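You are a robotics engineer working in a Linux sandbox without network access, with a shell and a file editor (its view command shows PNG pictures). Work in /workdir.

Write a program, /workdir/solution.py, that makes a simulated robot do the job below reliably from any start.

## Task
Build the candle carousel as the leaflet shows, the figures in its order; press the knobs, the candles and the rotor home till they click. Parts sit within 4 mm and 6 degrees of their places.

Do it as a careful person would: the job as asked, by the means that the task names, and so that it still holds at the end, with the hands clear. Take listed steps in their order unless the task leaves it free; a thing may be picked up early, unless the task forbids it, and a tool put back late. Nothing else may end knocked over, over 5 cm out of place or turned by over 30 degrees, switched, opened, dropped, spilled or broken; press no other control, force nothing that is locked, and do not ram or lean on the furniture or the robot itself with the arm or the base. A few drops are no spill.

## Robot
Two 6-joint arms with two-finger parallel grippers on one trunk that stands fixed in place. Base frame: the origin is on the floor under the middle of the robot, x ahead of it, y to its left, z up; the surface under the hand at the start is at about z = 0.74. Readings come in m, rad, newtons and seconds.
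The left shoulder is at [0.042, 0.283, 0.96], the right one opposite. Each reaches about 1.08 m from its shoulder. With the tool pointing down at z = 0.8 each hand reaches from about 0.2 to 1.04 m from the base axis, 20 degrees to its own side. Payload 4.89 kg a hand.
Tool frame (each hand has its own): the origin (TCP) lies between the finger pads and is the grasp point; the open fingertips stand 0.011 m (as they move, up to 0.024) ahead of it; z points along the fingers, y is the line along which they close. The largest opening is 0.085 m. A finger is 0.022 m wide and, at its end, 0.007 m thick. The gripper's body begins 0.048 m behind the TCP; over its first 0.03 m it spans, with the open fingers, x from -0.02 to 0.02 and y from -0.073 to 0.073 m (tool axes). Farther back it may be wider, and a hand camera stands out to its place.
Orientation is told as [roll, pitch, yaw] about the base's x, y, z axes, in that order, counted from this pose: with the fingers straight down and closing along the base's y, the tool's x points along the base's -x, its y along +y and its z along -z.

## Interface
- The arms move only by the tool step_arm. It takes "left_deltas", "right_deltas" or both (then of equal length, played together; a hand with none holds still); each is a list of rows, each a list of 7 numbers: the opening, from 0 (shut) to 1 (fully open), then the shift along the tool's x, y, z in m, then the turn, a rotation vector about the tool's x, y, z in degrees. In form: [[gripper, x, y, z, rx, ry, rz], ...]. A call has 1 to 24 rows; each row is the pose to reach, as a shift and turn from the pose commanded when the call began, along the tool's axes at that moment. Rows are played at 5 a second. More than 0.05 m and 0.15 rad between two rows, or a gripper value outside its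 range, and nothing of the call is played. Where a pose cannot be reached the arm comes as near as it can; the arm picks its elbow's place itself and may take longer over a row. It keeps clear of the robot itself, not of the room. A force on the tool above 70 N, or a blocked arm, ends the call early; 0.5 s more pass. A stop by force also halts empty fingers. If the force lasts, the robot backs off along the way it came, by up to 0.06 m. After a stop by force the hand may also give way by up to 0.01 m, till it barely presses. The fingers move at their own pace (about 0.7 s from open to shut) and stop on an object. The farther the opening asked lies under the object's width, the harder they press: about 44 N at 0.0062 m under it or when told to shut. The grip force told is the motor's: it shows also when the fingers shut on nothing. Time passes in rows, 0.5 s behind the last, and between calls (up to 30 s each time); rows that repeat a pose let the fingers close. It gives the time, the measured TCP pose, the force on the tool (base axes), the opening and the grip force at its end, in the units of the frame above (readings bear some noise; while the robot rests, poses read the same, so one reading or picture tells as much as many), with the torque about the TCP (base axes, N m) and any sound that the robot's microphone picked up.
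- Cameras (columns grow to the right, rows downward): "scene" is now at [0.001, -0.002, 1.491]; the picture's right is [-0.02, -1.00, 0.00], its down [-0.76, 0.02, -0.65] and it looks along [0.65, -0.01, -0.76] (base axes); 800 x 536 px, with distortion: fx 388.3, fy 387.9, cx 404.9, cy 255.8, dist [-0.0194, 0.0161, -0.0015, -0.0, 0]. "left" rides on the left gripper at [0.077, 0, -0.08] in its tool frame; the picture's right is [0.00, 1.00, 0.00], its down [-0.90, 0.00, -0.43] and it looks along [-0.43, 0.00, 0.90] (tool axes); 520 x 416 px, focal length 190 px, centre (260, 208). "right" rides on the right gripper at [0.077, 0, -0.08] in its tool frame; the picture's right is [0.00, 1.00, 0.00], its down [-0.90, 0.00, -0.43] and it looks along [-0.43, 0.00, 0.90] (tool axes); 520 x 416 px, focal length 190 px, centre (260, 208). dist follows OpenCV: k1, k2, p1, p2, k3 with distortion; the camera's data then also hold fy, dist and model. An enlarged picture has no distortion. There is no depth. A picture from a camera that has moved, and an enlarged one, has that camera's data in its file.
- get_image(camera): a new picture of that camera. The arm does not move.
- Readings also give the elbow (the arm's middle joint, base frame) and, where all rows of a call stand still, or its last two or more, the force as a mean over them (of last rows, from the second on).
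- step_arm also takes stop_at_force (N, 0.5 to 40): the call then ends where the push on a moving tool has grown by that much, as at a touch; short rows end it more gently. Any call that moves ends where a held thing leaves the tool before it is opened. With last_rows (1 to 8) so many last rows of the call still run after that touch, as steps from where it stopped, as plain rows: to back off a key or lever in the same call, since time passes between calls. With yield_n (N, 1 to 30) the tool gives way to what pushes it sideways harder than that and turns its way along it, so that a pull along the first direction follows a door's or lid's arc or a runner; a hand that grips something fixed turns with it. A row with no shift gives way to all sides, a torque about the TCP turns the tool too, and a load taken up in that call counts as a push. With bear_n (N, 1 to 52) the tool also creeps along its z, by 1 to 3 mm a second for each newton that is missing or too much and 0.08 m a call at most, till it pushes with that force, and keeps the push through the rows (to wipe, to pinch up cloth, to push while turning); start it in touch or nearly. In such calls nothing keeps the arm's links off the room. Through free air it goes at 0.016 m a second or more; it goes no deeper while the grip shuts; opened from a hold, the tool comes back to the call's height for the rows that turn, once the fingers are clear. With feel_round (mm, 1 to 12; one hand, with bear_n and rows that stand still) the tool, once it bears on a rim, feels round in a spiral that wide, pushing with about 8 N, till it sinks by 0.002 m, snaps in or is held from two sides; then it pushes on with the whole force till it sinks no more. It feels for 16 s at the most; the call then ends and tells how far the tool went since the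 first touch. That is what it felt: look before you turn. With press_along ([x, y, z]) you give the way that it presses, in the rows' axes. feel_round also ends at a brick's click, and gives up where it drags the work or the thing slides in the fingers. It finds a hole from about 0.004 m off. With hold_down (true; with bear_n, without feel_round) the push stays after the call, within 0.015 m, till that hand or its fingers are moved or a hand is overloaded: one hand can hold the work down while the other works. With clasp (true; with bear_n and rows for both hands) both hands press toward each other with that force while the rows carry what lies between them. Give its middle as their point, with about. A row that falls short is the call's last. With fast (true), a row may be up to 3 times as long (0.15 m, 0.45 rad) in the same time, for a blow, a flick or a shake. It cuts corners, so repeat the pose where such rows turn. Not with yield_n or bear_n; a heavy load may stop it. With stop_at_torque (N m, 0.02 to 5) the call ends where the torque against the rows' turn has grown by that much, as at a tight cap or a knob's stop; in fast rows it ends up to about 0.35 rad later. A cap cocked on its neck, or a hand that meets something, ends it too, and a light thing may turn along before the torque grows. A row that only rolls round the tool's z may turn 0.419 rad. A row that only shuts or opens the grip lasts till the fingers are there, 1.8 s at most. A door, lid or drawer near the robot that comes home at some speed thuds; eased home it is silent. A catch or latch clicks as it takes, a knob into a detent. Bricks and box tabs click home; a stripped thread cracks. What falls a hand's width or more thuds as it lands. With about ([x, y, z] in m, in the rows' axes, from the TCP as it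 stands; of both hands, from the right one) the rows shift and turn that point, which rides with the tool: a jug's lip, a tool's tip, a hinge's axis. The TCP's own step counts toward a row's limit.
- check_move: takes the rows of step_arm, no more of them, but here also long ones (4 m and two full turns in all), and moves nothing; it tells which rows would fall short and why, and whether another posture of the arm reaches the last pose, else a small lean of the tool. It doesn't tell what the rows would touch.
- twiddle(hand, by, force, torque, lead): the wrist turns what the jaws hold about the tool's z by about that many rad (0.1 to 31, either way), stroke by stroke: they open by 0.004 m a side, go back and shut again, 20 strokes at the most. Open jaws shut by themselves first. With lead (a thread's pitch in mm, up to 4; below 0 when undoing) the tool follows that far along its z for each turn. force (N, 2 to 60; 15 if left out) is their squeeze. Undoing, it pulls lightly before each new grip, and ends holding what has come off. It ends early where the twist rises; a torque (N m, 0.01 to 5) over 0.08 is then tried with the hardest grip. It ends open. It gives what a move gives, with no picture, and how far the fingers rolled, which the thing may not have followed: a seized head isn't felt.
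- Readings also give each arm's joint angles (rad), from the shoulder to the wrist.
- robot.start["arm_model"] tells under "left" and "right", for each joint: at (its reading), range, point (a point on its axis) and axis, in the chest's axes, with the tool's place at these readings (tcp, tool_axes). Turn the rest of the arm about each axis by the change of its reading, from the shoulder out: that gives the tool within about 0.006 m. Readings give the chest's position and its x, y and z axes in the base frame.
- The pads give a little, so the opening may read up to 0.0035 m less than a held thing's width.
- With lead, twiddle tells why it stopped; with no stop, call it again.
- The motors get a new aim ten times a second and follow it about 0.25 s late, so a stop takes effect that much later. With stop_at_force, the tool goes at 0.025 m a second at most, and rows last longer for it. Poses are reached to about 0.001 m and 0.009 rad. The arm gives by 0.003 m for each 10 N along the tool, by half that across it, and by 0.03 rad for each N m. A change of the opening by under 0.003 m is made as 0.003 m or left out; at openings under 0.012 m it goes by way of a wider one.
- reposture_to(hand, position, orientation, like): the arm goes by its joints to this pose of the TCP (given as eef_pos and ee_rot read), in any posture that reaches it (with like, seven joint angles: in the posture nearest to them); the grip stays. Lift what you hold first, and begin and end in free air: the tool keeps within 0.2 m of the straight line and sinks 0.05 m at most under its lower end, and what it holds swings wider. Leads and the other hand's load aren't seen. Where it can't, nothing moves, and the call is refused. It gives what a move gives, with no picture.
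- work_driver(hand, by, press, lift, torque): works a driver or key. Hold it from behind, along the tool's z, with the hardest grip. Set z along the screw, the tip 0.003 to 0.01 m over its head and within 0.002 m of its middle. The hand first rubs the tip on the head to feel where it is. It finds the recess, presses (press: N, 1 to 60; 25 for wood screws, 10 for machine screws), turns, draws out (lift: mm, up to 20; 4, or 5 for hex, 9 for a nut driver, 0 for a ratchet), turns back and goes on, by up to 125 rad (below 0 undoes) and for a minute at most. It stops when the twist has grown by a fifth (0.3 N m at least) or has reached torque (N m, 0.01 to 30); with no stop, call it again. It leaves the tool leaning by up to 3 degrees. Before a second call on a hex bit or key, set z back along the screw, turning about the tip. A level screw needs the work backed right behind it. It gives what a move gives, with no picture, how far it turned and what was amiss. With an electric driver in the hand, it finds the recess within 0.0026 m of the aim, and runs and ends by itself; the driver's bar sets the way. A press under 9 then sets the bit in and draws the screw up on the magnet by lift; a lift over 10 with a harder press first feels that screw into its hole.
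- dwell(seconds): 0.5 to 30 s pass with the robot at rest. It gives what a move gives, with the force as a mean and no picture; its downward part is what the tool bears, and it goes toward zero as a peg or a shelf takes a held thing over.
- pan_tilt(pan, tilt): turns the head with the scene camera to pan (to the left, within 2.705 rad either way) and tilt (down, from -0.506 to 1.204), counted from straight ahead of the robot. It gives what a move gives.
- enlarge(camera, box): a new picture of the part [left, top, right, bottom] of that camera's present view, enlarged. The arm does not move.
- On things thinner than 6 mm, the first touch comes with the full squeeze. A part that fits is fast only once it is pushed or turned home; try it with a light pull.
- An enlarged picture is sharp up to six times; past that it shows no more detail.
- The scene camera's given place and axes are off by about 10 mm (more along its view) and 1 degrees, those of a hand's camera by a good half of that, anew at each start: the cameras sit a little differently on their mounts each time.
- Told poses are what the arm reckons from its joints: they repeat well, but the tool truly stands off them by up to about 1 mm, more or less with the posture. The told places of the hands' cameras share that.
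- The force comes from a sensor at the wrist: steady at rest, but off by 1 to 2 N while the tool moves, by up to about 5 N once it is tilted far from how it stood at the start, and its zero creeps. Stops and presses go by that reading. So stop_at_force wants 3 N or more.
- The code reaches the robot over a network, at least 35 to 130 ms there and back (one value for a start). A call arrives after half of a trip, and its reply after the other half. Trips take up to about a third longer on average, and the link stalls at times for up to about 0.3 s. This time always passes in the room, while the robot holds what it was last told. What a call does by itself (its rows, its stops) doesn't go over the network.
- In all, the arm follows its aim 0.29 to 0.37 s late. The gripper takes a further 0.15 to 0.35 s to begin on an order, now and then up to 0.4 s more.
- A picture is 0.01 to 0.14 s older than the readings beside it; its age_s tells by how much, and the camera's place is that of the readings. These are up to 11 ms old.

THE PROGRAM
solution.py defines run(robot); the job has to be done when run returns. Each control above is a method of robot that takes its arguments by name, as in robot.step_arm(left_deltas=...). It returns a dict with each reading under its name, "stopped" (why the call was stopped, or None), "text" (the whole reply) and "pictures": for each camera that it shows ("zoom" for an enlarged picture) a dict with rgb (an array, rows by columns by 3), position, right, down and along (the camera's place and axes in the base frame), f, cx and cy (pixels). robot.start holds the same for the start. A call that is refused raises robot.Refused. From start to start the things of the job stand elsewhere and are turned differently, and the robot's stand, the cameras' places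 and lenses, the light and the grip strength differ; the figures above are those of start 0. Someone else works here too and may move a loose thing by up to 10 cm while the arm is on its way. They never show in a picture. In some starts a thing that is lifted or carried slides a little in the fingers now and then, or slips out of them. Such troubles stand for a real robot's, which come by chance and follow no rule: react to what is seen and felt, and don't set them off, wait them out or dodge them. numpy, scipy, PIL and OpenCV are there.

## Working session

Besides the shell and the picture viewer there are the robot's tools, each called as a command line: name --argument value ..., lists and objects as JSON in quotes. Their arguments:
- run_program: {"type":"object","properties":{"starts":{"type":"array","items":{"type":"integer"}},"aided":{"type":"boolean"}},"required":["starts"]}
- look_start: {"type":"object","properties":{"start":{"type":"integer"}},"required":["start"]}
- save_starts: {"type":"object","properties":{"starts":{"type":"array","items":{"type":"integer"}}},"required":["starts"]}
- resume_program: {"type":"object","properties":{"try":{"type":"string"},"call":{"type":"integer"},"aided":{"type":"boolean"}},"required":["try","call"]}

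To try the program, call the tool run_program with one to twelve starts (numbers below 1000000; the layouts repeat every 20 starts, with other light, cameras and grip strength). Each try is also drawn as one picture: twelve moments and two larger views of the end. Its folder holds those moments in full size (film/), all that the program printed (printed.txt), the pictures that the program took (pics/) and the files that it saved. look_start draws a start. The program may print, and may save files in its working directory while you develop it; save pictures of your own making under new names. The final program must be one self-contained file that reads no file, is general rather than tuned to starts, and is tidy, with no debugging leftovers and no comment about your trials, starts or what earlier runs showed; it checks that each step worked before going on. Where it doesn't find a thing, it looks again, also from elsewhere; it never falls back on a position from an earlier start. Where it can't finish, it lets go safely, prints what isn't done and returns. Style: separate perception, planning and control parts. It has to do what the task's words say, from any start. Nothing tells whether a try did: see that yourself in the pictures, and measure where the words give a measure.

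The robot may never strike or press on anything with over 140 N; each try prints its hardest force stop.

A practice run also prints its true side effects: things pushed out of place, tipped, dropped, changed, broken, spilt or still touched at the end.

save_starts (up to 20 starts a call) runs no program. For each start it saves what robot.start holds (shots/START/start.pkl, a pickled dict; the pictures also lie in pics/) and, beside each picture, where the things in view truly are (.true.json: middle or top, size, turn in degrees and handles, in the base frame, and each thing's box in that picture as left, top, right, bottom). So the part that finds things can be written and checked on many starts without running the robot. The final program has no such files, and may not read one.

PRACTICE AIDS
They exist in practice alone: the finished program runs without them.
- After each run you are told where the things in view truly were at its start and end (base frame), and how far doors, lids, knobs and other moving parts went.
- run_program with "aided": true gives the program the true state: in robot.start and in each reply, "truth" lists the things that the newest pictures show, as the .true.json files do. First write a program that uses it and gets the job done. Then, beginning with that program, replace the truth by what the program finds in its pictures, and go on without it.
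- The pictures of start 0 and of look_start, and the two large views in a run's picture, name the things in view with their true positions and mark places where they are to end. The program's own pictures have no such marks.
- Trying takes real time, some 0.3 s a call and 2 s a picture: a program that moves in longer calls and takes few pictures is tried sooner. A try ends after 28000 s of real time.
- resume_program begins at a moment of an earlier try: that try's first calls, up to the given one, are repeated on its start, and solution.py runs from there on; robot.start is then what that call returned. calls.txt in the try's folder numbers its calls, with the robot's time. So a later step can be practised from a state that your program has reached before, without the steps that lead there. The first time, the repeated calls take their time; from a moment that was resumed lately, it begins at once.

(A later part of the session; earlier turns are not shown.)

```bash
cd /workdir; cat src/planner.py
```

```text
from kinematics import *
# ======================================================================================
# Planning, part 2: free room and routes.
# ======================================================================================

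LINK_RADIUS = 0.045
WRIST_RADIUS, WRIST_START, WRIST_END = 0.039, -0.096, -0.2
SIGHT_LINE = np.linspace((0.077, 0, -0.08), (0.02, 0, -0.005), 10)
TOUCHING = 0.5 * MM
TRAVEL_ROOM = 12 * MM
DETOURS = ((0.6, 0.1, 1.08), (0.5, 0.25, 1.15), (0.6, 0.1, 1.22), (0.7, 0.3, 1.15))


def rows_along(corners, stride, swing=0.13):
    """Poses from the first corner through the others, at most `stride` m and `swing` rad apart."""
    poses = []
    for start, end in zip(corners, corners[1:]):
        step = inverse(start) @ end
        count = int(max(np.linalg.norm(step[:3, 3]) / stride, np.linalg.norm(turn_vector(step[:3, :3])) / swing)) + 1
        poses += [between(start, end, (k + 1) / count) for k in range(count)]
    return poses


def at_height(pose, height):
    return shifted(pose, UP * (height - pose[2, 3]))


def hand_angles(tool):
    return Rotation.from_matrix(tool[:3, :3] @ tool_axes(0)).as_euler("ZXY")


def righted(tool):
    """A pose somewhat higher, with the fingers straight down."""
    return make_pose(tool[:3, 3] + UP * 0.06, tool_axes(hand_angles(tool)[0]))


def glides(start, end):
    """Straight ways between two tool poses, with the hand turning the short and the long way round."""
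    first, last = hand_angles(start), hand_angles(end)
    short = wrap(last - first)
    for change in (short, short - (np.copysign(2 * np.pi, short[0]), 0, 0)):
        count = int(max(np.linalg.norm((end - start)[:3, 3]) / 0.035, np.linalg.norm(change) / 0.125)) + 1
        yield [make_pose((start + share * (end - start))[:3, 3],
                         Rotation.from_euler("ZXY", first + share * change).as_matrix() @ tool_axes(0))
               for share in np.linspace(0, 1, count + 1)]


class Room:
    """The free room for one arm with a given opening and load (a thing in the tool's frame).

    headroom: how far the hand has to stay over the floor.
    """

    def __init__(self, obstacles, floor, kinematics, opening, load=None, headroom=0.0):
        self.obstacles, self.floor, self.kinematics, self.headroom = obstacles, floor, kinematics, headroom
        blocks, extras = zip(*hand_blocks(round(opening, 3)))
        self.middles, self.halves = np.array([(block.middle, block.half) for block in blocks]).transpose(1, 0, 2)
        self.vertices = np.array([block.vertices for block in blocks])
        self.extras = np.array([*extras, 4 * MM, 15 * MM])
        self.load = None if load is None else load.cloud[::len(load.cloud) // 200 + 1]

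    def gaps(self, tool, links, reaching_down):
        """How far each piece of the hand, the wrist and the arm stays from everything else.

        Fingers that are `reaching_down` may end close over the table or over a thing.
        """
        near = self.obstacles.query_ball_point(transform(tool, (0, 0, -0.085)), 0.15)
        points = np.vstack([self.obstacles.data[near], UP * 9])
        local = transform(inverse(tool), points)
        soles = transform(tool, self.vertices)[..., 2].min(axis=1)
        excess = np.maximum(np.abs(local[:, None] - self.middles) - self.halves, 0)
        distances = np.sqrt(np.einsum("ijk,ijk->ij", excess, excess))
        finger = (self.extras[:-2] == 0) & reaching_down
        distances[finger & (points[:, 2:] < soles - TOUCHING)] = 1
        hand = np.minimum(distances.min(axis=0), np.where(finger, 1, soles - self.floor - self.headroom))
        wrist = np.hypot(np.maximum(np.hypot(*local[:, :2].T) - WRIST_RADIUS, 0),
                         local[:, 2] - np.clip(local[:, 2], WRIST_END, WRIST_START)).min()
        arm = min(self.obstacles.query(links, distance_upper_bound=0.1)[0].min(), links[:, 2].min() - self.floor)
        return np.r_[hand, wrist, arm - LINK_RADIUS]

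    def is_blind(self, tool):
        """Whether something stands between the camera and the fingers."""
        return self.obstacles.query(transform(tool, SIGHT_LINE), distance_upper_bound=9 * MM)[0].min() < np.inf

    def crowding(self, tool):
        """A cost that grows as the arm comes close to things or to its limits; infinite if it meets either."""
        posture = self.kinematics.posture(tool)
        if posture is None:
            return np.inf
        gaps = self.gaps(tool, posture[1], True)
        if gaps.min() < TOUCHING:
            return np.inf
        strain = 3 * np.exp(-self.kinematics.leeway(posture[0]) / 0.05)
        return np.exp((self.extras - gaps) / (3 * MM)).sum() + strain + 1.5 * self.is_blind(tool)

    def is_roomy(self, tool):
        """Whether the arm and its load stay well clear of everything."""
        posture = self.kinematics.posture(tool)
        if posture is None:
            return False
        if self.load is not None:
            load = transform(tool, self.load)
            gap = min(self.obstacles.query(load, distance_upper_bound=0.05)[0].min(), load[:, 2].min() - self.floor)
            if gap < 1.5 * TRAVEL_ROOM:
                return False
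        return np.all(self.gaps(tool, posture[1], False) > TRAVEL_ROOM + self.extras)

    def lookouts(self, tool, rise):
        """The lowest roomy pose at least `rise` over this one, and two beside it for a look from both sides."""
        for height in tool[2, 3] + rise + np.arange(0, 0.3, 0.015):
            top = at_height(tool, height)
            if self.is_roomy(top):
                for sides in ((-1, 1), (-2, 0), (2, 0)):
                    poses = [shifted(top, side * 0.035 * tool[:3, 1]) for side in sides]
                    if all(self.is_roomy(between(top, pose, share)) for pose in poses for share in (0.5, 1)):
                        return top, poses
        return None

    def tops(self, tool):
        """The roomy poses that are reached by going straight up from this one, which may be among things."""
        shaft = (shifted(tool, UP * rise) for rise in np.arange(0, 0.4, 0.012))
        shaft = itertools.dropwhile(lambda pose: not self.is_roomy(pose), shaft)
        shaft = itertools.takewhile(lambda pose: self.crowding(pose) < np.inf, shaft)
        return list(filter(self.is_roomy, list(shaft)[::3]))

    def glide(self, starts, ends):
        """The lowest straight and roomy way from one of the starts to one of the ends, or None.

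        It lingers at both ends, so that the arm cuts no corner.
        """
        for start, end in sorted(itertools.product(starts, ends), key=lambda pair: pair[0][2, 3] + pair[1][2, 3]):
            for poses in glides(start, end):
                postures = [self.kinematics.posture(pose) for pose in poses]
                if None in postures or np.abs(np.diff([joints for joints, _ in postures], axis=0)).max() > 0.6:
                    continue
                if all(map(self.is_roomy, poses)):
                    return [start, start, *poses, end, end]
        return None

    def route(self, start, goal):
        """Poses that lead up from the start, across and down to the goal, if need be by detours; or None."""
        exits, entries = self.tops(start), self.tops(goal)
        if not (exits and entries):
            return None
        stations = [exits, [righted(exits[0])], [righted(entries[0])], entries]
        stations += [[make_pose((x, self.kinematics.side * y, z), tool_axes(0))] for x, y, z in DETOURS]
        detours = range(4, len(stations))
        leg = functools.cache(lambda first, second: self.glide(stations[first], stations[second]))
        for vias in ((), (1,), (2,), (1, 2), *((k,) for k in detours), *((1, k, 2) for k in detours)):
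            pairs = list(zip((0, *vias), (*vias, 3)))
            if all(leg(*pair) for pair in pairs):
                return [*(pose for pair in pairs for pose in leg(*pair)), goal]
        return None


# ======================================================================================
# Planning, part 3: how to hold a part so that it can be both taken and put in.
# ======================================================================================

GRASP_PLAY = 10 * MM
RELEASE_PLAY = 7 * MM
TIP_ROOM = 1.5 * MM
LOOK_RISE = 0.06
AWKWARD = 3.0
SPINS = np.arange(0, 360, 15) * DEG
HANDY_AREA = np.array([(0.38, -0.4), (0.74, 0.4)])
HANDY_REACH = 0.48


@dataclass
class Grip:
    """Where a part is held: its width there and the height of the pads' lowest corner on it (mm).

    tilts: the angles (degrees) that the fingers may make with its axis when it stands;
    lower_soles: where else it may be held when it lies.
    """
    width: float
    sole: float
    tilts: tuple = (0, 15, 30, -15)
    lower_soles: tuple = ()

    def tool_pose(self, tilt, inset=None):
        """The tool's pose in the part's frame; the part's axis passes `inset` mm inside that corner."""
        inset = np.interp(abs(tilt), (0, 15, 40), (11, 6, 4)) if inset is None else inset
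        axes, side = tool_axes(0, tilt * DEG), np.copysign(1, tilt)
        corner = np.array([-side * inset, 0, self.sole]) * MM
        return make_pose(corner - axes @ (side * 11 * MM, 0, finger_reach(self.width * MM)), axes)


FIGURE_GRIP = Grip(24, 2, (0, 15, 25, 35, 45, -15, -30))
GRIPS = {BEARING: Grip(20, 8), SPINDLE: Grip(6, 130, lower_soles=(100, 70, 40)), TURNTABLE: Grip(17.5, 7.5, (35, 42, 50)),
         GNOME: FIGURE_GRIP, SNOWMAN: FIGURE_GRIP, FIR: FIGURE_GRIP, POST: Grip(16.5, 88, lower_soles=(62, 36)),
         CROSSBAR: Grip(24, 2, (0, 15, -15)), KNOB: Grip(18, 2), CANDLE: Grip(14, 34, lower_soles=(20,)),
         ROTOR: Grip(16, 24, (0, 15, -15))}


@dataclass(eq=False)
class Grasp:
    """The tool's pose in a part's frame as the fingers shut (`pick`) and once they have it (`hold`).

    slant: how much wider the part is between the fingers before they have turned it flush.
    """
    pick: np.ndarray
    hold: np.ndarray
    width: float
    cost: float
    slant: float = 0.0

    @property
    def opening(self):
        return self.width + self.slant + GRASP_PLAY


def off_the_table(part, tool, width):
    """A tool pose in the part's frame, drawn back till the open fingers clear the table; and by how much."""
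    corners = np.vstack([block.vertices for block, extra in hand_blocks(round(width + GRASP_PLAY, 3)) if not extra])
    world = part.pose @ tool
    sunk = part.cloud[:, 2].min() + TIP_ROOM - transform(world, corners)[:, 2].min()
    back = max(sunk, 0) / max(-world[2, 2], 1e-3)
    return tool @ make_pose(-back * UP), back


def width_between_pads(kind, tool):
    x, y, z = transform(inverse(tool), kind.cloud).T
    return 2 * np.abs(y[(np.abs(x) < 11 * MM) & (z < finger_reach(0))]).max(initial=0)


def standing_grasps(grip):
    """From any side. An upright hand is liked, with the camera on the side that sees the work."""
    for tilt, spin in itertools.product(grip.tilts, SPINS):
        hold = upright((0, 0, 0), spin) @ grip.tool_pose(tilt)
        yield Grasp(hold, hold, grip.width * MM, 0.4 * (tilt < 0) + 0.006 * abs(tilt))


def headstand_grasps(part):
    """So far aslant that the part can be laid on its side."""
    over = make_pose(UP * part.kind.height, END_OVER_END)
    for grasp in standing_grasps(replace(GRIPS[part.kind], sole=3, tilts=(45, -45))):
        yield replace(grasp, pick=over @ grasp.pick, hold=over @ grasp.hold)


def bar_grasps(part):
    """Across the middle of the bar; if the hand leans aside, the bar tips flush with the pads."""
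    grip = GRIPS[part.kind]
    for tilt, spin, roll in itertools.product(grip.tilts, (0, np.pi), (0, -4, 4, -8, 8)):
        tipped = make_pose(axes=turn([roll * DEG, 0, 0]))
        pick, _ = off_the_table(part, tipped @ upright((0, 0, 0), spin) @ grip.tool_pose(tilt), grip.width * MM)
        yield Grasp(pick, inverse(tipped) @ pick, grip.width * MM, 0.4 * (tilt < 0) + 0.01 * abs(tilt) + 0.15 * abs(roll))


def lying_grasps(part):
    """Across a part that lies on its side, with the fingers as deep as the table lets them."""
    grip, down = GRIPS[part.kind], heading(-part.pose[2, :2])
    for rank, sole in enumerate((grip.sole, *grip.lower_soles)):
        height = transform(part.pose, UP * (sole + 11) * MM)[2] - part.cloud[:, 2].min()
        depth = np.clip(height / MM, grip.width / 2, max(grip.width / 2, 9)) - TIP_ROOM / MM
        for tilt, side, roll in itertools.product((90, 80, 70, 60, 45), (1, -1), (0, -8, 8, -15, 15)):
            tool = replace(grip, sole=sole).tool_pose(side * tilt, 22 * np.cos(tilt * DEG) - depth)
            tool = upright((0, 0, 0), down + (90 - 90 * side + roll) * DEG) @ tool
            hold, back = off_the_table(part, tool, grip.width * MM)
            bite = depth - back / MM
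            cost = 0.4 * (side < 0) + 0.012 * (90 - tilt) + 0.3 * back / MM + 0.1 * rank + 4 * np.exp(-bite / 1.8)
            if bite > 2:
                yield Grasp(hold, hold, grip.width * MM, cost)


def endwise_grasps(part):
    """A short part that lies on its side, by its two ends: good only for moving it over the table."""
    for tilt, yaw in itertools.product((0, 15, 30, -15, -30), (-np.pi / 2, np.pi / 2)):
        axes = tool_axes(heading(part.pose[:3, 2]) + yaw, tilt * DEG)
        hold, _ = off_the_table(part, inverse(part.pose) @ make_pose(part.middle, axes), part.kind.height)
        yield Grasp(hold, hold, part.kind.height, 0.5 + 0.02 * abs(tilt))


def freeing_grasps(part):
    """Anywhere across a part that lies close beside something, even askew: good only for moving it over the table."""
    kind, along = part.kind, unit(part.pose[:3, 2] * (1, 1, 0))
    twists = [(0, 0), (15, 0), (-15, 0), (0, 15), (0, -15)] + [(0, 35), (0, -35)] * int(kind.height < 0.07)
    spots = np.linspace(3 * MM, kind.height - 3 * MM, int(kind.height / 0.013) + 2)
    for spot, tilt, yaw, (roll, skew) in itertools.product(spots, (0, 20, -20, 40, -40), (0, np.pi), twists):
        axes, point = turn(along * roll * DEG) @ tool_axes(heading(along) + yaw, tilt * DEG), make_pose(spot * UP)
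        hold = inverse(part.pose) @ make_pose(transform(part.pose, spot * UP) - 0.014 * axes[:, 2], axes)
        askew = point @ make_pose(axes=turn(part.pose[2, :3] * skew * DEG)) @ inverse(point)
        hold, _ = off_the_table(part, hold, width_between_pads(kind, hold))
        width = width_between_pads(kind, hold)
        if transform(inverse(hold), spot * UP)[2] < finger_reach(width) - 1.5 * MM:
            cost = 0.5 + 0.01 * abs(tilt) + 0.02 * abs(roll) + 0.06 * abs(skew) + 10 * abs(spot - kind.height / 2)
            yield Grasp(askew @ hold, hold, width, cost, max(width_between_pads(kind, askew @ hold) - width, 0))


def grasps_of(part):
    if part.kind is CROSSBAR:
        return list(bar_grasps(part))
    if stands_on_head(part.pose):
        return list(headstand_grasps(part))
    return list(lying_grasps(part) if lies(part.pose) else standing_grasps(GRIPS[part.kind]))


@dataclass(eq=False)
class Transfer:
    """A way to take a part somewhere: by which arm, held how, and to which pose."""
    arm: object
    grasp: Grasp
    goal: np.ndarray
    cost: float


class TransferPlanner:
    """Weighs the ways of moving one part by how near the arm comes to things at either end."""

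    def __init__(self, arms, scene, part):
        self.arms, self.scene, self.part = arms, scene, part
        self.before, self.after = scene.obstacles(), scene.obstacles(part)
        self.close_by = scene.obstacles(part, sway=part.kind not in (TURNTABLE, CROSSBAR))
        self.known = {}

    def room(self, arm, opening, hold=None):
        """The room on the way to the part, or, given how it is held, on the way with it."""
        load = None if hold is None else Thing(self.part.kind, inverse(hold))
        return Room(self.after if load else self.before, self.scene.floor, arm.kinematics, opening, load)

    def crowding(self, arm, tool, opening):
        key = (arm, opening, (tool.round(4) + 0.0).tobytes())
            failures = sum(np.linalg.norm(offset(pose, tool) / np.repeat((0.03, 0.4), 3)) < 1 for pose in arm.failed_at)
            self.known[key] = Room(self.close_by, self.scene.floor, arm.kinematics, opening).crowding(tool) + 2 * failures

    def shaft(self, arm, tool, opening, rise, hold=None):
        """The lookout over a pose, and what the way down from there adds to the pose's crowding."""
        key = (arm, opening, (tool.round(4) + 0.0).tobytes(), rise)
            top, _ = self.room(arm, opening, hold).lookouts(tool, rise) or (None, None)
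            self.known[key] = top, np.inf
            if top is not None:
                way = top[2, 3] - tool[2, 3]
                worst = max(self.crowding(arm, shifted(tool, UP * up), opening) for up in np.arange(0, way, 0.012))
                self.known[key] = top, worst - self.crowding(arm, tool, opening) + 2 * way

    def options(self, grasps, goals_for):
        for arm, grasp in itertools.product(self.arms, grasps):
            pick = self.part.pose @ grasp.pick
            taking = 0 if arm.load else grasp.cost + arm.effort + self.crowding(arm, pick, grasp.opening)
            for goal in goals_for(grasp) if taking < np.inf else ():
                place = goal @ grasp.hold
                swing = np.arccos(np.clip((np.sum(pick[:3, :3] * place[:3, :3]) - 1) / 2, -1, 1))
                cost = taking + self.crowding(arm, place, grasp.width + RELEASE_PLAY) + 0.12 * swing
                if cost < np.inf:
                    yield Transfer(arm, grasp, goal, cost)

    def best(self, grasps, goals_for, rise):
        """The best transfer with a clear route, coming in at least `rise` over one of a grasp's goals; or None."""
        best, routes_left = None, 25
        for option in sorted(self.options(grasps, goals_for), key=lambda option: option.cost):
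            if not routes_left or best and best.cost < option.cost + 0.6:
                break
            arm, grasp, pick = option.arm, option.grasp, self.part.pose @ option.grasp.pick
            opening = grasp.opening
            above_pick, taking = (pick, 0) if arm.load else self.shaft(arm, pick, opening, LOOK_RISE)
            above_goal, leaving = self.shaft(arm, option.goal @ grasp.hold, grasp.width + RELEASE_PLAY, rise, grasp.hold)
            option.cost += taking + leaving
            if option.cost < (best.cost if best else np.inf):
                routes_left -= 1
                if (self.room(arm, grasp.width, grasp.hold).route(pick, above_goal)
                        and (arm.load or self.room(arm, opening).route(arm.aim, above_pick))):
                    best = option
        return best

    def grasps(self):
        """The grasps to choose from: just the present one if the part is in a hand."""
        arm = self.arms[0]
        return [Grasp(inverse(arm.load.pose), inverse(arm.load.pose), arm.width, 0.0)] if arm.load else grasps_of(self.part)

    def to_seat(self, step):
        seat, period = self.scene.seat(step), {TURNTABLE: 4, CROSSBAR: 12, ROTOR: 3}.get(step.kind, 1)
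        seat = seat @ upright((0, 0, 0), heading((inverse(seat) @ self.scene.base.pose)[:3, 0]))
        goals = [seat @ upright((0, 0, 0), yaw) for yaw in SPINS[::period]]
        grasps = [grasp for grasp in self.grasps() if step not in FIGURE_STEPS or shows_the_peg(grasp)]
        return self.best(grasps, lambda grasp: goals, rise_for(step))

    def open_places(self):
        """Three places on the table that have the most room and lie handy for an arm, best first."""
        part, places = self.part, self.scene.places
        places = places[np.all((places[:, :2] > HANDY_AREA[0]) & (places[:, :2] < HANDY_AREA[1]), axis=1)]
        reach = np.min([np.linalg.norm((places - arm.kinematics.root)[:, :2], axis=1) for arm in self.arms], axis=0)
        room = np.minimum(cKDTree(self.after.data[:, :2]).query(places[:, :2])[0], part.kind.length / 2 + 0.11)
        merits = room - 0.05 * np.linalg.norm(places - part.middle, axis=1) - 0.6 * np.maximum(HANDY_REACH - reach, 0)
        for _ in range(3):
            place = places[merits.argmax()]
            merits[np.linalg.norm(places - place, axis=1) < 0.12] = -np.inf
            yield place

    def to_open_place(self):
        """A transfer to an open place on the table: the first that is not awkward, else the least awkward; or None."""
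        transfers = []
        for transfer in filter(None, map(self.to_place, self.open_places())):
            if transfer.cost < AWKWARD:
                return transfer
            transfers.append(transfer)
        return min(transfers, key=lambda transfer: transfer.cost, default=None)

    def to_place(self, place):
        """A transfer that stands the part up at this place, or else lays it there so that it is handy to take."""
        goals = np.array([upright(place, yaw) for yaw in SPINS])
        stood = None if stays_lying(self.part) else self.best(self.grasps(), lambda grasp: goals, LOOK_RISE)
        if not (lies(self.part.pose) or stays_lying(self.part)) or stood and stood.cost < 2 * AWKWARD:
            return stood
        return self.laid_at(np.array(sorted(goals, key=self.trouble_taking)[:8])) or stood

    def laid_at(self, goals):
        """A transfer that lays the part on its side at one of these places, rolled so that the hand comes from above."""
        def goals_for(grasp):
            return goals @ lying_pose(self.part.kind) @ upright((0, 0, 0), -heading(grasp.hold[:3, 2]))

        if self.arms[0].load or not lies(self.part.pose) or stands_on_head(self.part.pose):
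            return self.best(self.grasps(), goals_for, LOOK_RISE)
        endwise = list(endwise_grasps(self.part)) if self.part.kind in (KNOB, BEARING, SNOWMAN) else []
        return (self.best(self.grasps() + endwise, goals_for, LOOK_RISE)
                or self.best(list(freeing_grasps(self.part)), goals_for, LOOK_RISE))

    def trouble_taking(self, goal):
        """How crowded a hand is that takes the part, once it lies there, aslant enough to bring it upright."""
        kind, grip = self.part.kind, GRIPS[self.part.kind]
        tool = goal @ lying_pose(kind) @ grip.tool_pose(70 if stays_lying(self.part) else 45)
        return min(self.crowding(arm, shifted(tool, UP * 5 * MM), grip.width * MM + GRASP_PLAY) for arm in self.arms)

    def onto_top(self):
        """An arm, and the pose in which its shut fingertips rest on the part's top; or None."""
        top = transform(self.part.pose, UP * (self.part.kind.height + finger_reach(0)))
        options = itertools.product(self.arms, (make_pose(top, tool_axes(yaw)) for yaw in SPINS))
        costs = [(self.crowding(arm, tool, 0) + arm.effort, arm, tool) for arm, tool in options]
        for cost, arm, tool in sorted(costs, key=lambda option: option[0]):
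            if cost < np.inf and self.room(arm, 0).route(arm.aim, shifted(tool, UP * 0.02)):
                return arm, tool
        return None


def rise_for(step):
    """How high over its seat a part is brought for a look."""
    return step.depth * MM + 0.04


def shows_the_peg(grasp):
    """Whether the hand's tilt lets its camera watch the peg under a figure that is held like this."""
    return -32 * DEG < np.arctan2(-grasp.hold[2, 0], -grasp.hold[2, 2]) < 47 * DEG


def stays_lying(part):
    """Whether a part is laid, not stood, on the table: it would not stand, or is handier as it lies."""
    return part.kind in (SPINDLE, POST) or part.kind is KNOB and lies(part.pose)


# ======================================================================================
# Planning, part 4: the way down onto a seat.
# ======================================================================================

CROSSBAR_DIP = 2.5 * DEG
RESTING_LEAN = 4.5 * DEG


def tipping(scene, figures):
    """The swing about the spindle's foot that takes the turntable to where the weight of these figures will tip it."""
    turntable, foot = scene.built[TURNTABLE_STEP].pose, make_pose(scene.built[SPINDLE_STEP].pose[:3, 3])
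    heavy_side = turntable[:3, :2] @ sum(np.array(step.place[:2]) for step in figures)
    if np.linalg.norm(heavy_side) < 1:
        return np.eye(4)
    axis = unit(UP + np.tan(RESTING_LEAN) * unit(heavy_side * (1, 1, 0)))
    return foot @ make_pose(axes=turn(np.cross(turntable[:3, 2], axis))) @ inverse(foot)


def gates_of(scene, step):
    """Where a part meets a tip or a mouth on its way down, as (pose, its own point there); and where it ends.

    The crossbar comes down aslant, so that it meets one post after the other.
    """
    seat, foot = scene.seat(step), np.zeros(3)
    if step.kind not in (TURNTABLE, CROSSBAR):
        return [(seat @ upright(UP * step.depth * MM), foot)], seat
    spindle = scene.built[SPINDLE_STEP]
    tip = transform(spindle.pose, UP * SPINDLE.height)
    if step.kind is TURNTABLE:
        seat = upright(spindle.pose[:3, 3] + np.array(step.place) * MM, heading(seat[:3, 0]))
        return [(make_pose(tip, seat[:3, :3]), foot), (at_height(seat, tip[2] - 0.02), foot)], seat
    first, second = (transform(scene.seat(post), UP * POST.height) for post in POST_STEPS)
    seat = at_height(upright((first + second) / 2, heading(first - second)), seat[2, 3])
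    aslant, holes = seat[:3, :3] @ turn([0, CROSSBAR_DIP, 0]), np.c_[SOCKET_PLACES, (0, 0)] * MM
    return [(make_pose(top - aslant @ hole, aslant), hole) for top, hole in zip((tip, first, second), (foot, *holes))], seat


class HoleSearch:
    """Where to aim next, given where a hole was expected and the spots at which a part did not go in."""

    SPOTS = table_grid(np.array([(-4, -4), (4.1, 4.1)]) * MM, 0.25 * MM, 0).reshape(-1, 3)

    def __init__(self, expected):
        self.spots = self.SPOTS + expected
        self.odds = np.exp(-np.linalg.norm(self.SPOTS, axis=1) / MM)

    def caught_from(self, spots):
        return np.exp(-(np.linalg.norm((spots[..., None, :] - self.spots)[..., :2], axis=-1) / (0.85 * MM)) ** 4)

    def rule_out(self, spot):
        self.odds *= 1 - 0.9 * self.caught_from(spot)

    def best_spot(self):
        return self.spots[np.argmax(self.caught_from(self.spots) @ self.odds)]
```

```bash
cd /workdir; cat src/job.py src/arm.py
```

```text
from skills import *
# ======================================================================================
# The job: the leaflet step by step, with a fresh look at everything whenever a step fails.
# ======================================================================================

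TRIES_PER_STEP = 10


class Job(Builder):
    @property
    def working_arm(self):
        return max(self.arms, key=lambda arm: (bool(arm.load), not arm.parked))

    @property
    def open_steps(self):
        return self.scene.open_steps if self.ready else LEAFLET

    def draw_back(self, arm):
        """Takes the hand, with its load, slowly up and out of the work; from the rim of its reach, inward as well."""
        tops = self.room(arm).tops(arm.aim)
        if not tops:
            arm.feel(at_height(arm.aim, max(SURVEY_HEIGHT - 0.05, arm.aim[2, 3])), 5 * MM, 15)
            middle = make_pose((0.55, 0.25 * arm.kinematics.side, SURVEY_HEIGHT), tool_axes(hand_angles(arm.aim)[0]))
            arm.feel(between(arm.aim, middle, 0.4), 5 * MM, 15)
        elif tops[0][2, 3] > arm.aim[2, 3]:
            arm.feel(tops[0], 5 * MM, 15)

    def inspect(self, arm):
        """Looks at the build from all round and strikes the steps whose parts are not home; gives the views."""
        scene = self.scene
        for _ in range(2):
            views = self.look_around(arm, scene.build_cloud, INSPECTION_LOOKS)
            if scene.measure_base(views):
                scene.review_build(views)
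                return views
            scene.find_base(self.look_about(arm, scene.base.middle, 0.22))
        raise Trouble("the base was not found")

    def recover(self, trouble):
        """Takes a fresh look at the build and, unless a part is in hand, at the table."""
        arm, scene = self.working_arm, self.scene
        if isinstance(trouble, Slip):
            scene.lose(trouble.part)
            scene.lose(Thing(trouble.part.kind, arm.taken_from))
            arm.set_fingers(arm.load_width + RELEASE_PLAY)
        self.draw_back(arm)
        views = self.look_about(arm, trouble.part.middle, 0.15) if trouble.part else []
        views += self.inspect(arm)
        if not arm.load and (scene.wanted or trouble.part):
            for part in scene.take_stock(views + self.survey()):
                scene.confirm(part, self.look_closely(part))
            scene.close_search()

    def look_closely(self, part):
        """Views of a part from all round, by the arm on its side."""
        arm = max(self.arms, key=lambda arm: arm.kinematics.side * part.middle[1])
        return self.look_around(arm, part.cloud, CLOSE_LOOKS)

    def work(self):
        """Builds till an inspection finds all parts home, or till a step has failed too often."""
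        failures, trouble = Counter(), None
        while max(failures.values(), default=0) < TRIES_PER_STEP:
            try:
                if not self.ready:
                    self.get_ready()
                elif trouble:
                    self.recover(trouble)
                while self.open_steps:
                    self.build(self.open_steps[0])
                self.inspect(self.working_arm)
                if not self.open_steps:
                    return
                raise Trouble("not all parts are home")
            except Trouble as newest:
                print(f"Trouble: {newest}.")
                failures[next(iter(self.open_steps), None)] += 1
                trouble = newest

    def finish(self):
        """Sets down what is still in hand, takes both hands clear, and tells what is left to do."""
        for arm in self.arms * 3:
            try:
                if arm.load:
                    self.put_away(arm)
                self.park(arm)
            except Trouble as trouble:
                print(f"Trouble: {trouble}.")
        left = ", ".join(step.kind.name for step in self.open_steps)
        print(f"Not done: {left}." if left else "The carousel is built.")


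def run(robot):
    job = Job(robot)
    job.work()
    job.finish()
from planner import *
# ======================================================================================
# Control, part 1: one arm.
# ======================================================================================

FULL_OPENING = 0.085
ROWS_PER_CALL = 24
SIDE_GIVE = 0.2 * MM


class Trouble(Exception):
    """Something did not go as planned, so that the step has to be tried anew; `part` is a loose part to look for."""

    def __init__(self, message, part=None):
        super().__init__(message)
        self.part = part


class Slip(Trouble):
    """A part has left the fingers."""


class Arm:
    """Plays paths, keeps track of the commanded pose (`aim`) and of what it holds, and takes pictures."""

    def __init__(self, robot, name):
        self.robot, self.name = robot, name
        self.clicked, self.bias, self.pictures = False, np.zeros(3), 0
        self.read(robot.start)
        self.aim, self.opening = self.pose, FULL_OPENING
        self.kinematics = Kinematics(robot.start["arm_model"][name], np.array(robot.start["chest position"]))
        self.camera = Camera(robot.start["pictures"][name], self.pose)
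        self.load = self.load_width = self.taken_from = None
        self.parked, self.failed_at = False, []

    @property
    def effort(self):
        return 0.3 * self.parked

    @property
    def carried(self):
        """The load where it is now."""
        return Thing(self.load.kind, self.pose @ self.load.pose)

    def read(self, reply):
        axes = Rotation.from_euler("xyz", reply[f"{self.name}_ee_rot"]).as_matrix() @ tool_axes(0)
        self.pose = make_pose(reply[f"{self.name}_eef_pos"] + self.bias, axes)
        self.force = np.array(reply[f"{self.name}_wrist_force"])
        self.width = reply[f"{self.name}_width"]
        for sound in re.findall(r"snap|click|pop", str(reply.get("heard"))):
            self.clicked = sound != "pop"

    def deltas(self, poses):
        steps = [inverse(self.aim) @ pose for pose in poses]
        rows = [[self.opening / FULL_OPENING, *step[:3, 3], *turn_vector(step[:3, :3]) / DEG] for step in steps]
        return {f"{self.name}_deltas": np.array(rows).tolist()}

    def play(self, poses, **options):
        """Plays one row for each pose; tells whether all of them ran."""
        for first in range(0, len(poses), ROWS_PER_CALL):
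            chunk = poses[first:first + ROWS_PER_CALL]
            try:
                reply = self.robot.step_arm(**self.deltas(chunk), **options)
            except self.robot.Refused as refusal:
                raise Trouble(f"a move was refused ({refusal})") from refusal
            self.read(reply)
            felt = reply["stopped"] and "as much as was asked" in reply["stopped"]
            self.aim = self.got_to(chunk[-1]) if felt else self.pose if reply["stopped"] else chunk[-1]
            if self.load and (self.width < 0.45 * self.load_width or "left the tool" in str(reply["stopped"])):
                part, self.load = self.carried, None
                raise Slip(f"the {part.kind.name} slipped out of the fingers", part)
            if reply["stopped"]:
                return False
        return True

    def got_to(self, end):
        """The pose on the way from the aim to `end` that the tool has come to."""
        run = (end - self.aim)[:3, 3]
        return between(self.aim, end, (self.pose - self.aim)[:3, 3] @ run / max(run @ run, 1e-12))

    def move(self, *corners, stride=0.04):
        """Moves through free air and comes to rest."""
        arrived = self.play(rows_along([self.aim, *corners], stride) + [corners[-1]])
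        miss = np.linalg.norm((self.pose - self.aim)[:3, 3])
        self.aim = between(self.aim, self.pose, 0.25 if miss < 2 * MM else 1.0)
        if not arrived or miss > 5 * MM:
            raise Trouble("the arm did not arrive")

    def feel(self, goal, stride, force):
        """Moves straight toward a pose till something pushes back; tells whether it got there."""
        before, way = self.force, unit((goal - self.aim)[:3, 3])
        arrived = self.play(rows_along([self.aim, goal], stride, stride / 0.1), stop_at_force=force)
        return arrived and (before - self.force) @ way < force / 2

    def steady(self, goal, point):
        """Nudges the tool so that a point that rides with it comes nearer to where the goal has it."""
        for _ in range(2):
            miss = transform(goal, point) - transform(self.pose, point)
            if np.hypot(*miss[:2]) > 0.45 * MM:
                self.play([shifted(self.aim, 0.8 * miss * (1, 1, 0.5))])

    def sink(self, way, limit):
        """Goes this far in small steps, giving way to side forces; tells whether it did so against less than `limit`."""
        before, end, along = self.force, self.pose[:3, 3] + way, unit(way)
        for _ in range(12):
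            push = self.force - before
            if -push @ along > limit:
                break
            if (end - self.pose[:3, 3]) @ along < 0.7 * MM:
                return True
            side = push - (push @ along) * along
            self.play([shifted(self.aim, along * min(1.5 * MM, way @ along) + side * SIDE_GIVE * (np.linalg.norm(side) > 1))])
        return False

    def set_fingers(self, opening):
        self.opening = opening
        self.play([self.aim])

    def view(self, box, through_load=False):
        """An enlarged picture. The told places of tool and camera differ by a fixed bias, which is averaged out here."""
        picture = self.robot.enlarge(camera=self.name, box=box)["pictures"]["zoom"]
        view = View(picture, self.camera, self.width, None if through_load else self.load)
        self.pictures += 1
        change = (view.tool - self.pose)[:3, 3] / self.pictures
        self.bias, self.pose, self.aim = self.bias + change, shifted(self.pose, change), shifted(self.aim, change)
        return view

    def look_at(self, points, room, through_load=False):
        return self.view(self.camera.box_around(self.pose, points, room), through_load)
```

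```bash
cd /workdir; cat src/skills.py
```

```text
from arm import *
# ======================================================================================
# Control, part 2: getting about and looking.
# ======================================================================================

SURVEY_HEIGHT = 1.15
SURVEY_STOPS = ((0.47, 0.36, -20, 0), (0.76, 0.36, 5, 10), (0.80, 0.08, 30, 12), (0.62, 0.15, 75, 0), (0.50, 0.05, 15, 0))
SURVEY_BOXES = ([20, 0, 307, 230], [213, 0, 500, 230])
PARKING_PLACE = np.array([0.38, 0.62, 1.2])

# Ways to look at a spot: the hand's yaw and tilt (degrees), and where the spot is from the camera (m, tool axes).
CALIBRATION_LOOKS = ((-60, 20, (-0.03, 0, 0.2)), (0, 0, (-0.025, 0, 0.17)), (0, 35, (-0.035, 0, 0.24)),
                     (60, 10, (-0.025, 0, 0.17)), (120, 20, (-0.03, 0, 0.2)))
INSPECTION_LOOKS = ((-70, 25, (-0.04, 0, 0.26)), (-10, 40, (-0.04, 0, 0.26)), (50, 35, (-0.04, 0, 0.26)),
                    (110, 25, (-0.04, 0, 0.26)), (0, -20, (0.04, 0, 0.26)))
CLOSE_LOOKS = ((-90, 20, (-0.04, 0, 0.18)), (0, 20, (-0.04, 0, 0.18)), (90, 20, (-0.04, 0, 0.18)),
               (0, -35, (0.02, 0, 0.18)))
ALL_ROUND_LOOKS = ((0, 30, (-0.04, 0, 0.28)), (0, 0, (-0.04, 0.17, 0.25)), (0, -15, (0.05, 0, 0.27)),
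                   (0, 0, (-0.04, -0.17, 0.25)))


class Lookout:
    """Moves the arms through the room, one at a time, and keeps the scene up to date."""

    def __init__(self, robot):
        self.arms = [Arm(robot, "right"), Arm(robot, "left")]
        self.scene, self.ready, self.surveys = None, False, 0

    @property
    def sidestep(self):
        """A shift that differs from one survey to the next, so that each looks from elsewhere."""
        return np.array([0.62, 0.41, 0]) * self.surveys % 1 * (-0.05, 0.05, 0)

    def room(self, arm):
        opening = arm.width if arm.load else arm.opening
        return Room(self.scene.obstacles(), self.scene.floor, arm.kinematics, opening, arm.load, self.scene.headroom)

    def travel(self, arm, goal):
        for other in self.arms:
            if other is not arm:
                self.park(other)
        route = self.room(arm).route(arm.aim, goal)
        if route is None:
            raise Trouble("there is no clear route")
        arm.parked = False
        arm.move(*route)

    def park(self, arm):
        if not arm.parked:
            place = make_pose(PARKING_PLACE * (1, arm.kinematics.side, 1), tool_axes(0))
            route = self.room(arm).route(arm.aim, place) if self.scene else None
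            arm.move(*(route or [at_height(arm.aim, max(SURVEY_HEIGHT, arm.aim[2, 3]))] * 3 + [place]))
            arm.parked = True

    def survey(self):
        """Views that cover the table, from high above it."""
        views, shift = [], self.sidestep
        self.surveys += 1
        for arm, other in (self.arms[::-1], self.arms):
            self.park(other)
            if self.scene:
                self.park(arm)
            arm.opening, arm.parked, side = FULL_OPENING, False, arm.kinematics.side
            arm.move(at_height(arm.aim, max(SURVEY_HEIGHT, arm.aim[2, 3])))
            for x, y, yaw, tilt in SURVEY_STOPS:
                arm.move(make_pose(((x, y, SURVEY_HEIGHT) + shift) * (1, side, 1), tool_axes(side * yaw * DEG, tilt * DEG)))
                views += [arm.view(box) for box in SURVEY_BOXES]
        return views

    def look_around(self, arm, points, looks):
        """Views of some points from several sides, each from as near as there is room."""
        views, middle = [], (points.min(axis=0) + points.max(axis=0)) / 2
        if not arm.load:
            arm.set_fingers(FULL_OPENING)
        room = self.room(arm)
        for yaw, tilt, sight in looks:
            axes = tool_axes(-arm.kinematics.side * yaw * DEG, tilt * DEG)
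            for scale in np.arange(1, 2, 0.15):
                tool = make_pose(middle - axes @ (arm.camera.mount[:3, 3] + scale * np.array(sight)), axes)
                if room.is_roomy(tool) and room.route(arm.aim, tool):
                    self.travel(arm, tool)
                    views.append(arm.look_at(points, 5 * MM))
                    break
        return views

    def look_about(self, arm, place, radius):
        """Wide views of the table around a place."""
        middle = np.r_[place[:2], self.scene.floor] + self.sidestep
        return self.look_around(arm, middle + circle(radius, 0), ALL_ROUND_LOOKS)

    def look_over(self, arm, tool, rise, *sights):
        """Goes to the lookout over a tool pose; gives it, and views of each (points, room) from both its sides."""
        lookouts = self.room(arm).lookouts(tool, rise)
        if lookouts is None:
            raise Trouble("there is no room to look")
        top, (first, second) = lookouts
        self.travel(arm, first)
        views = [arm.look_at(*sight) for sight in sights]
        arm.move(second)
        return top, views + [arm.look_at(*sight) for sight in sights]

    def get_ready(self):
        """Finds the base and the parts, and the true mounts of both cameras."""
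        views = self.survey()
        base = find_base([arm.camera for arm in self.arms], views)
        if base is None:
            raise Trouble("the base was not found")
        self.scene = Scene(base)
        self.scene.take_stock(views)
        for arm in self.arms:
            seen = recalibrate(self.look_around(arm, base.cloud, CALIBRATION_LOOKS), base)
            if seen.quality < 0.7:
                raise Trouble("the close views of the base do not agree")
            self.scene.move(None, seen.pose)
        self.ready = True

    def measure_build(self, steps, views):
        """Measures the base and the parts of these steps; those must be found where they were built in."""
        if self.scene.measure_base(views) is False:
            raise Trouble("the base is not where it was")
        for step in steps:
            if self.scene.measure_built(step, views) is False:
                raise Trouble(f"the {step.kind.name} is not where it was put")


# ======================================================================================
# Control, part 3: taking parts and putting them in.
# ======================================================================================

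TOUCH_FORCE, SEAT_FORCE, GRIP_PRESS_FORCE, TOP_PRESS_FORCE = 4, 6, 30, 50
LIGHT_PUSH, GUIDING_PUSH = 1.4, 6
HOVER, HOPS = 2.5 * MM, 16

# How far outside its peg a figure is aimed, try by try: a peg that is pushed down swings outward, into the hole.
OUTWARD_AIMS = np.array([0.9, 0.9, 1.8, 0.2, 2.6, 1.3]) * MM


def supports_of(step):
    """The steps whose parts show where this step's part has to go."""
    if step.kind is CROSSBAR:
        return [SPINDLE_STEP, *POST_STEPS]
    return [SPINDLE_STEP, TURNTABLE_STEP] if step.host is TURNTABLE_STEP else [step.host] * bool(step.host)


def tool_for(arm, pose, goal, height=0.0):
    """The tool's pose with its load this high over a pose, and turned about its axis to be most like `goal`."""
    spin = heading((inverse(pose) @ goal)[:3, 0])
    if arm.load.kind is CROSSBAR:
        spin -= wrap(spin, np.pi)
    return pose @ upright(UP * height, spin) @ inverse(arm.load.pose)


class Builder(Lookout):
    def build(self, step):
        """Does one step of the leaflet, or what is left of it, and checks the result."""
        if step not in self.scene.built:
            transfer = self.fetch(step)
            self.put_in(transfer.arm, step, transfer.goal)
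            self.check(transfer.arm, step)
        if step.clicks and step not in self.scene.pressed:
            self.check(self.press_from_above(step), step)

    # ---- taking and setting down

    def fetch(self, step):
        """Gets a part for this step into a hand, held so that it can be put in; gives the way to its seat."""
        stagings = 0
        for _ in range(6):
            arm = next((arm for arm in self.arms if arm.load), None)
            if arm:
                transfer = arm.load.kind is step.kind and TransferPlanner([arm], self.scene, arm.carried).to_seat(step)
                if transfer:
                    return transfer
                self.put_away(arm)
            part = next((part for part in self.scene.loose if part.kind is step.kind), None)
            if part is None:
                raise Trouble(f"no {step.kind.name} was found", next(iter(self.scene.last_seen(step.kind)), None))
            may_stage = stagings < 1 + (lies(part.pose) and not stays_lying(part))
            transfer, to_seat = self.plan(part, step, AWKWARD if may_stage else np.inf)
            if self.take(part, transfer) and not to_seat:
                self.set_down(transfer.arm, transfer.goal)
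                stagings += 1
        raise Trouble(f"the {step.kind.name} could not be taken")

    def plan(self, part, step, awkward):
        """Takes a part straight to its seat, or first to an open place if it is awkward to get at."""
        planner = TransferPlanner(self.arms, self.scene, part)
        direct = planner.to_seat(step)
        if direct and direct.cost < awkward:
            return direct, True
        staging = planner.to_open_place()
        if staging and (direct is None or staging.cost < direct.cost - 1):
            return staging, False
        if direct is None:
            raise Trouble(f"there is no way to get at the {part.kind.name}", part)
        return direct, True

    def take(self, part, transfer):
        """Looks at a part from close by and takes it; tells False if it lies too far off for this transfer."""
        scene, arm, grasp = self.scene, transfer.arm, transfer.grasp
        arm.opening = grasp.opening
        top, views = self.look_over(arm, part.pose @ grasp.pick, LOOK_RISE, (part.cloud, 12 * MM))
        others = scene.near(part.middle, 0.2, part)
        seen = measure_resting(part, views, others, scene.floor)
        if seen.quality < SEEN:
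            part.quality = 0
            raise Trouble(f"the {part.kind.name} is not where it was", part)
        moved, part.pose = drift(part.kind, part.pose, seen.pose), seen.pose
        if moved > 4 * MM:
            return False
        self.reach_for(arm, part, part.pose @ grasp.pick, top)
        last_view = arm.look_at(part.cloud, 5 * MM)
        if fit(part, [last_view], table_freedom(part, MM), others=others).quality < 0.6 * seen.quality:
            raise Trouble(f"the {part.kind.name} has been moved", part)
        part.pose = fit(part, [*views, last_view], table_freedom(part, MM), others=others).pose
        self.grip(arm, part, grasp)
        arm.feel(shifted(arm.aim, 0.025 * (UP if lies(part.pose) else part.pose[:3, 2])), 5 * MM, 12)
        return True

    def reach_for(self, arm, part, pick, top):
        """Brings the open fingers down around a part; if it lies, they may touch what it lies on."""
        arm.move(at_height(pick, top[2, 3]))
        if not arm.feel(pick, 5 * MM, TOUCH_FORCE):
            if not lies(part.pose) or (arm.pose - pick)[2, 3] > 4 * MM:
                arm.failed_at.append(pick)
                raise Trouble("the fingers met something", part)
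            arm.play([at_height(pick, arm.pose[2, 3] + 1 * MM)])

    def grip(self, arm, part, grasp):
        arm.set_fingers(0)
        if abs(arm.width - grasp.width) > 3.5 * MM:
            arm.failed_at.append(arm.aim)
            arm.set_fingers(grasp.opening)
            raise Trouble(f"the fingers missed the {part.kind.name}", part)
        self.scene.loose.remove(part)
        arm.load_width = arm.width
        pads = transform(inverse(part.pose) @ arm.pose, UP * 15 * MM)
        held = Thing(part.kind, inverse(arm.pose) @ part.pose)
        arm.load = Thing(part.kind, settled_in_hand(held, UP * np.clip(pads[2], 0, part.kind.height)))
        arm.load = measure_gripped(arm.load, arm.look_at(arm.carried.cloud, 5 * MM, through_load=True))
        arm.taken_from = arm.carried.pose

    def check_load(self, arm):
        """Looks whether the part has slid in the fingers, and allows for it; tells by how much."""
        before = arm.load
        arm.load = measure_held(before, arm.look_at(arm.carried.cloud, 10 * MM, through_load=True))
        return drift(before.kind, before.pose, arm.load.pose)

    def let_go(self, arm, push=0.0):
        """Eases off till the arm gives by `push` at most, opens a little and draws off; gives the part as it was left."""
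        arm.play([at_height(arm.aim, max(arm.aim[2, 3], arm.pose[2, 3] - push))])
        part, arm.load = arm.carried, None
        arm.set_fingers(arm.width + RELEASE_PLAY)
        arm.move(shifted(arm.aim, -0.06 * arm.aim[:3, 2] if part.kind is TURNTABLE else UP * 0.03), stride=0.01)
        return part

    def set_down(self, arm, goal):
        self.travel(arm, shifted(goal @ inverse(arm.load.pose), UP * LOOK_RISE))
        self.check_load(arm)
        tool = goal @ inverse(arm.load.pose)
        arm.move(shifted(tool, UP * 0.03))
        arm.feel(shifted(tool, UP * 4 * MM), 5 * MM, TOUCH_FORCE)
        arm.feel(shifted(tool, -UP * 3 * MM), 1 * MM, TOUCH_FORCE)
        part = self.let_go(arm)
        self.scene.loose.insert(0, part)
        if lies(part.pose) and part.kind is not KNOB:
            self.scene.confirm(part, self.look_around(arm, part.cloud, CLOSE_LOOKS))

    def put_away(self, arm):
        """Sets the load down in an open place, or else where it was taken from."""
        transfer = TransferPlanner([arm], self.scene, arm.carried).to_open_place()
        self.set_down(arm, transfer.goal if transfer else arm.taken_from)

    # ---- putting in

    def put_in(self, arm, step, goal):
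        """Brings the held part over its seat, turned like `goal`, lowers it home and lets it go."""
        scene = self.scene
        gates, _ = gates_of(scene, step)
        top, views = self.look_over(arm, goal @ inverse(arm.load.pose), rise_for(step), (scene.build_cloud, 5 * MM),
                                    (transform(*gates[0])[None], 25 * MM))
        self.measure_build(supports_of(step), views)
        near = tool_for(arm, gates_of(scene, step)[0][0][0], goal, 0.015)
        arm.move(at_height(near, top[2, 3]), near, stride=0.02)
        if self.check_load(arm) > 3 * MM:
            raise Trouble(f"the {step.kind.name} slid in the fingers")
        arm.clicked = False
        if step in FIGURE_STEPS:
            self.watch_peg(arm, step, views)
            self.lower_figure(arm, step, goal)
        else:
            self.lower(arm, step, goal)
        scene.built[step] = self.let_go(arm, 3 * MM * step.clicks)
        if step in FIGURE_STEPS:
            scene.built[step].pose = scene.seat(step)
        if step.clicks and arm.clicked:
            scene.pressed[step] = True

    def lower(self, arm, step, goal):
        """Lowers a part through its gates till it is felt to sit; presses it if it is to click."""
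        (gates, seat), aside = gates_of(self.scene, step), np.zeros(3)
        for gate, point in gates:
            aside = self.thread(arm, goal, gate, point, aside, LIGHT_PUSH if step.kind in (TURNTABLE, CROSSBAR) else GUIDING_PUSH)
        seat = shifted(seat, aside)
        if arm.feel(tool_for(arm, seat, goal, 2.5 * MM), 3 * MM, SEAT_FORCE):
            arm.feel(tool_for(arm, seat, goal, -4 * MM), 1 * MM, SEAT_FORCE)
        if step.clicks:
            self.press(arm, GRIP_PRESS_FORCE, 2 * MM)
        if (inverse(seat) @ arm.carried.pose)[2, 3] > min(0.6 * step.depth, 8) * MM:
            arm.failed_at.append(arm.aim)
            raise Trouble(f"the {step.kind.name} does not go down")

    def thread(self, arm, goal, gate, point, expected, push):
        """Feels a point of the part past a tip or a mouth, trying aside if it catches; gives how far aside.

        A crossbar that catches may swing between the pads at a push too light to be felt, so it is watched.
        """
        search, way = HoleSearch(expected), -gate[:3, 2] * (HOVER + 3.5 * MM)
        for _ in range(HOPS):
            aside = search.best_spot()
            above = tool_for(arm, shifted(gate, aside), goal, HOVER)
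            free = arm.feel(above, 3 * MM, TOUCH_FORCE)
            if free:
                arm.steady(above, transform(arm.load.pose, point))
            start, free = arm.aim, free and arm.sink(way, push)
            search.rule_out(transform(arm.carried.pose, point) - transform(gate, point))
            if not (arm.load.kind is CROSSBAR and self.check_load(arm) > 2 * MM) and free:
                return aside + np.cross(unit(way), np.cross((arm.aim - start)[:3, 3], unit(way)))
            arm.play([at_height(arm.aim, above[2, 3] + 0.5 * MM)])
        arm.failed_at.append(arm.aim)
        raise Trouble(f"the {arm.load.kind.name} does not go in")

    def lower_figure(self, arm, step, goal):
        """Lowers a figure onto its peg. The turntable gives way to a push too light to be felt, so it is watched."""
        for outward in OUTWARD_AIMS:
            for height in (5 * MM, HOVER):
                seat = self.scene.seat(step)
                seat = shifted(seat, outward * unit(seat[:3, 3] - transform(self.scene.built[step.host].pose, 6 * MM * UP)))
                above = tool_for(arm, seat, goal, PEG.height + height)
                arm.move(above, stride=5 * MM)
                tipped = self.watch_peg(arm, step)
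            arm.steady(above, arm.load.pose[:3, 3])
            rest, free, gap = min(tipped, 0.7 * MM), True, np.inf
            while free and gap > 1.6 * MM:
                free = arm.sink(-seat[:3, 2] * 1.25 * MM, LIGHT_PUSH)
                sunk = rest - self.watch_peg(arm, step)
                gap = (inverse(self.scene.seat(step)) @ arm.carried.pose)[2, 3]
                free &= sunk < (1.5 if gap > PEG.height - 1.2 * MM else 3) * MM
            if gap < 6 * MM:
                return self.ease_down(arm, step, min(gap, 1.6 * MM))
            arm.move(at_height(arm.aim, above[2, 3] + 3 * MM), stride=2 * MM)
            self.watch_peg(arm, step)
        arm.failed_at.append(arm.aim)
        raise Trouble(f"the {step.kind.name} does not go on its peg")

    def ease_down(self, arm, step, gap):
        """Lets the turntable take a figure's weight gently: if it swung over by itself, it might topple."""
        scene, turntable = self.scene, self.scene.built[TURNTABLE_STEP]
        swing = tipping(scene, [each for each in FIGURE_STEPS if each is step or each in scene.built])
        arm.move(swing @ shifted(arm.aim, -turntable.pose[:3, 2] * (gap - 0.5 * MM)), stride=1 * MM)
        scene.move(SPINDLE_STEP, swing @ scene.built[SPINDLE_STEP].pose)
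        self.watch_peg(arm, step)

    def watch_peg(self, arm, step, earlier_views=()):
        tipped = self.scene.measure_peg(step, [*earlier_views, arm.look_at(self.scene.built[step.host].cloud, 5 * MM)])
        if tipped is None:
            raise Trouble("the turntable is not where it was")
        return tipped

    def press(self, arm, force, travel):
        """Pushes straight down, a little harder each time, till it clicks or that force or travel is reached."""
        lowest = arm.pose[2, 3] - travel
        for _ in range(20):
            if arm.clicked or arm.force[2] > force or arm.pose[2, 3] < lowest:
                return
            arm.play(rows_along([arm.aim, shifted(arm.aim, -UP * 1.5 * MM)], 1.01 * MM))

    def press_from_above(self, step):
        """Presses a part home with the shut fingertips; gives the arm that did it."""
        found = TransferPlanner(self.arms, self.scene, self.scene.built[step]).onto_top()
        if found is None:
            raise Trouble(f"there is no room to press the {step.kind.name}")
        arm, tool = found
        arm.opening, arm.clicked = 0.0, False
        self.travel(arm, shifted(tool, UP * 0.02))
        arm.feel(shifted(tool, -UP * 4 * MM), 2 * MM, TOUCH_FORCE)
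        self.press(arm, TOP_PRESS_FORCE, 10 * MM)
        self.scene.pressed[step] = arm.clicked
        arm.move(shifted(tool, UP * 0.015), stride=0.01)
        return arm

    def check(self, arm, step):
        """Looks whether the part of this step is home."""
        scene = self.scene
        _, views = self.look_over(arm, arm.aim, 0.025, (scene.build_cloud, 5 * MM), (scene.built[step].cloud, 10 * MM))
        self.measure_build([each for each in supports_of(step) if each is not BEARING_STEP], views)
        found = scene.measure_built(step, views, proud=True)
        if not (found and scene.is_home(step) or found is not False and scene.pressed.get(step)):
            raise Trouble(f"the {step.kind.name} is not home")
        scene.settle(step)
```

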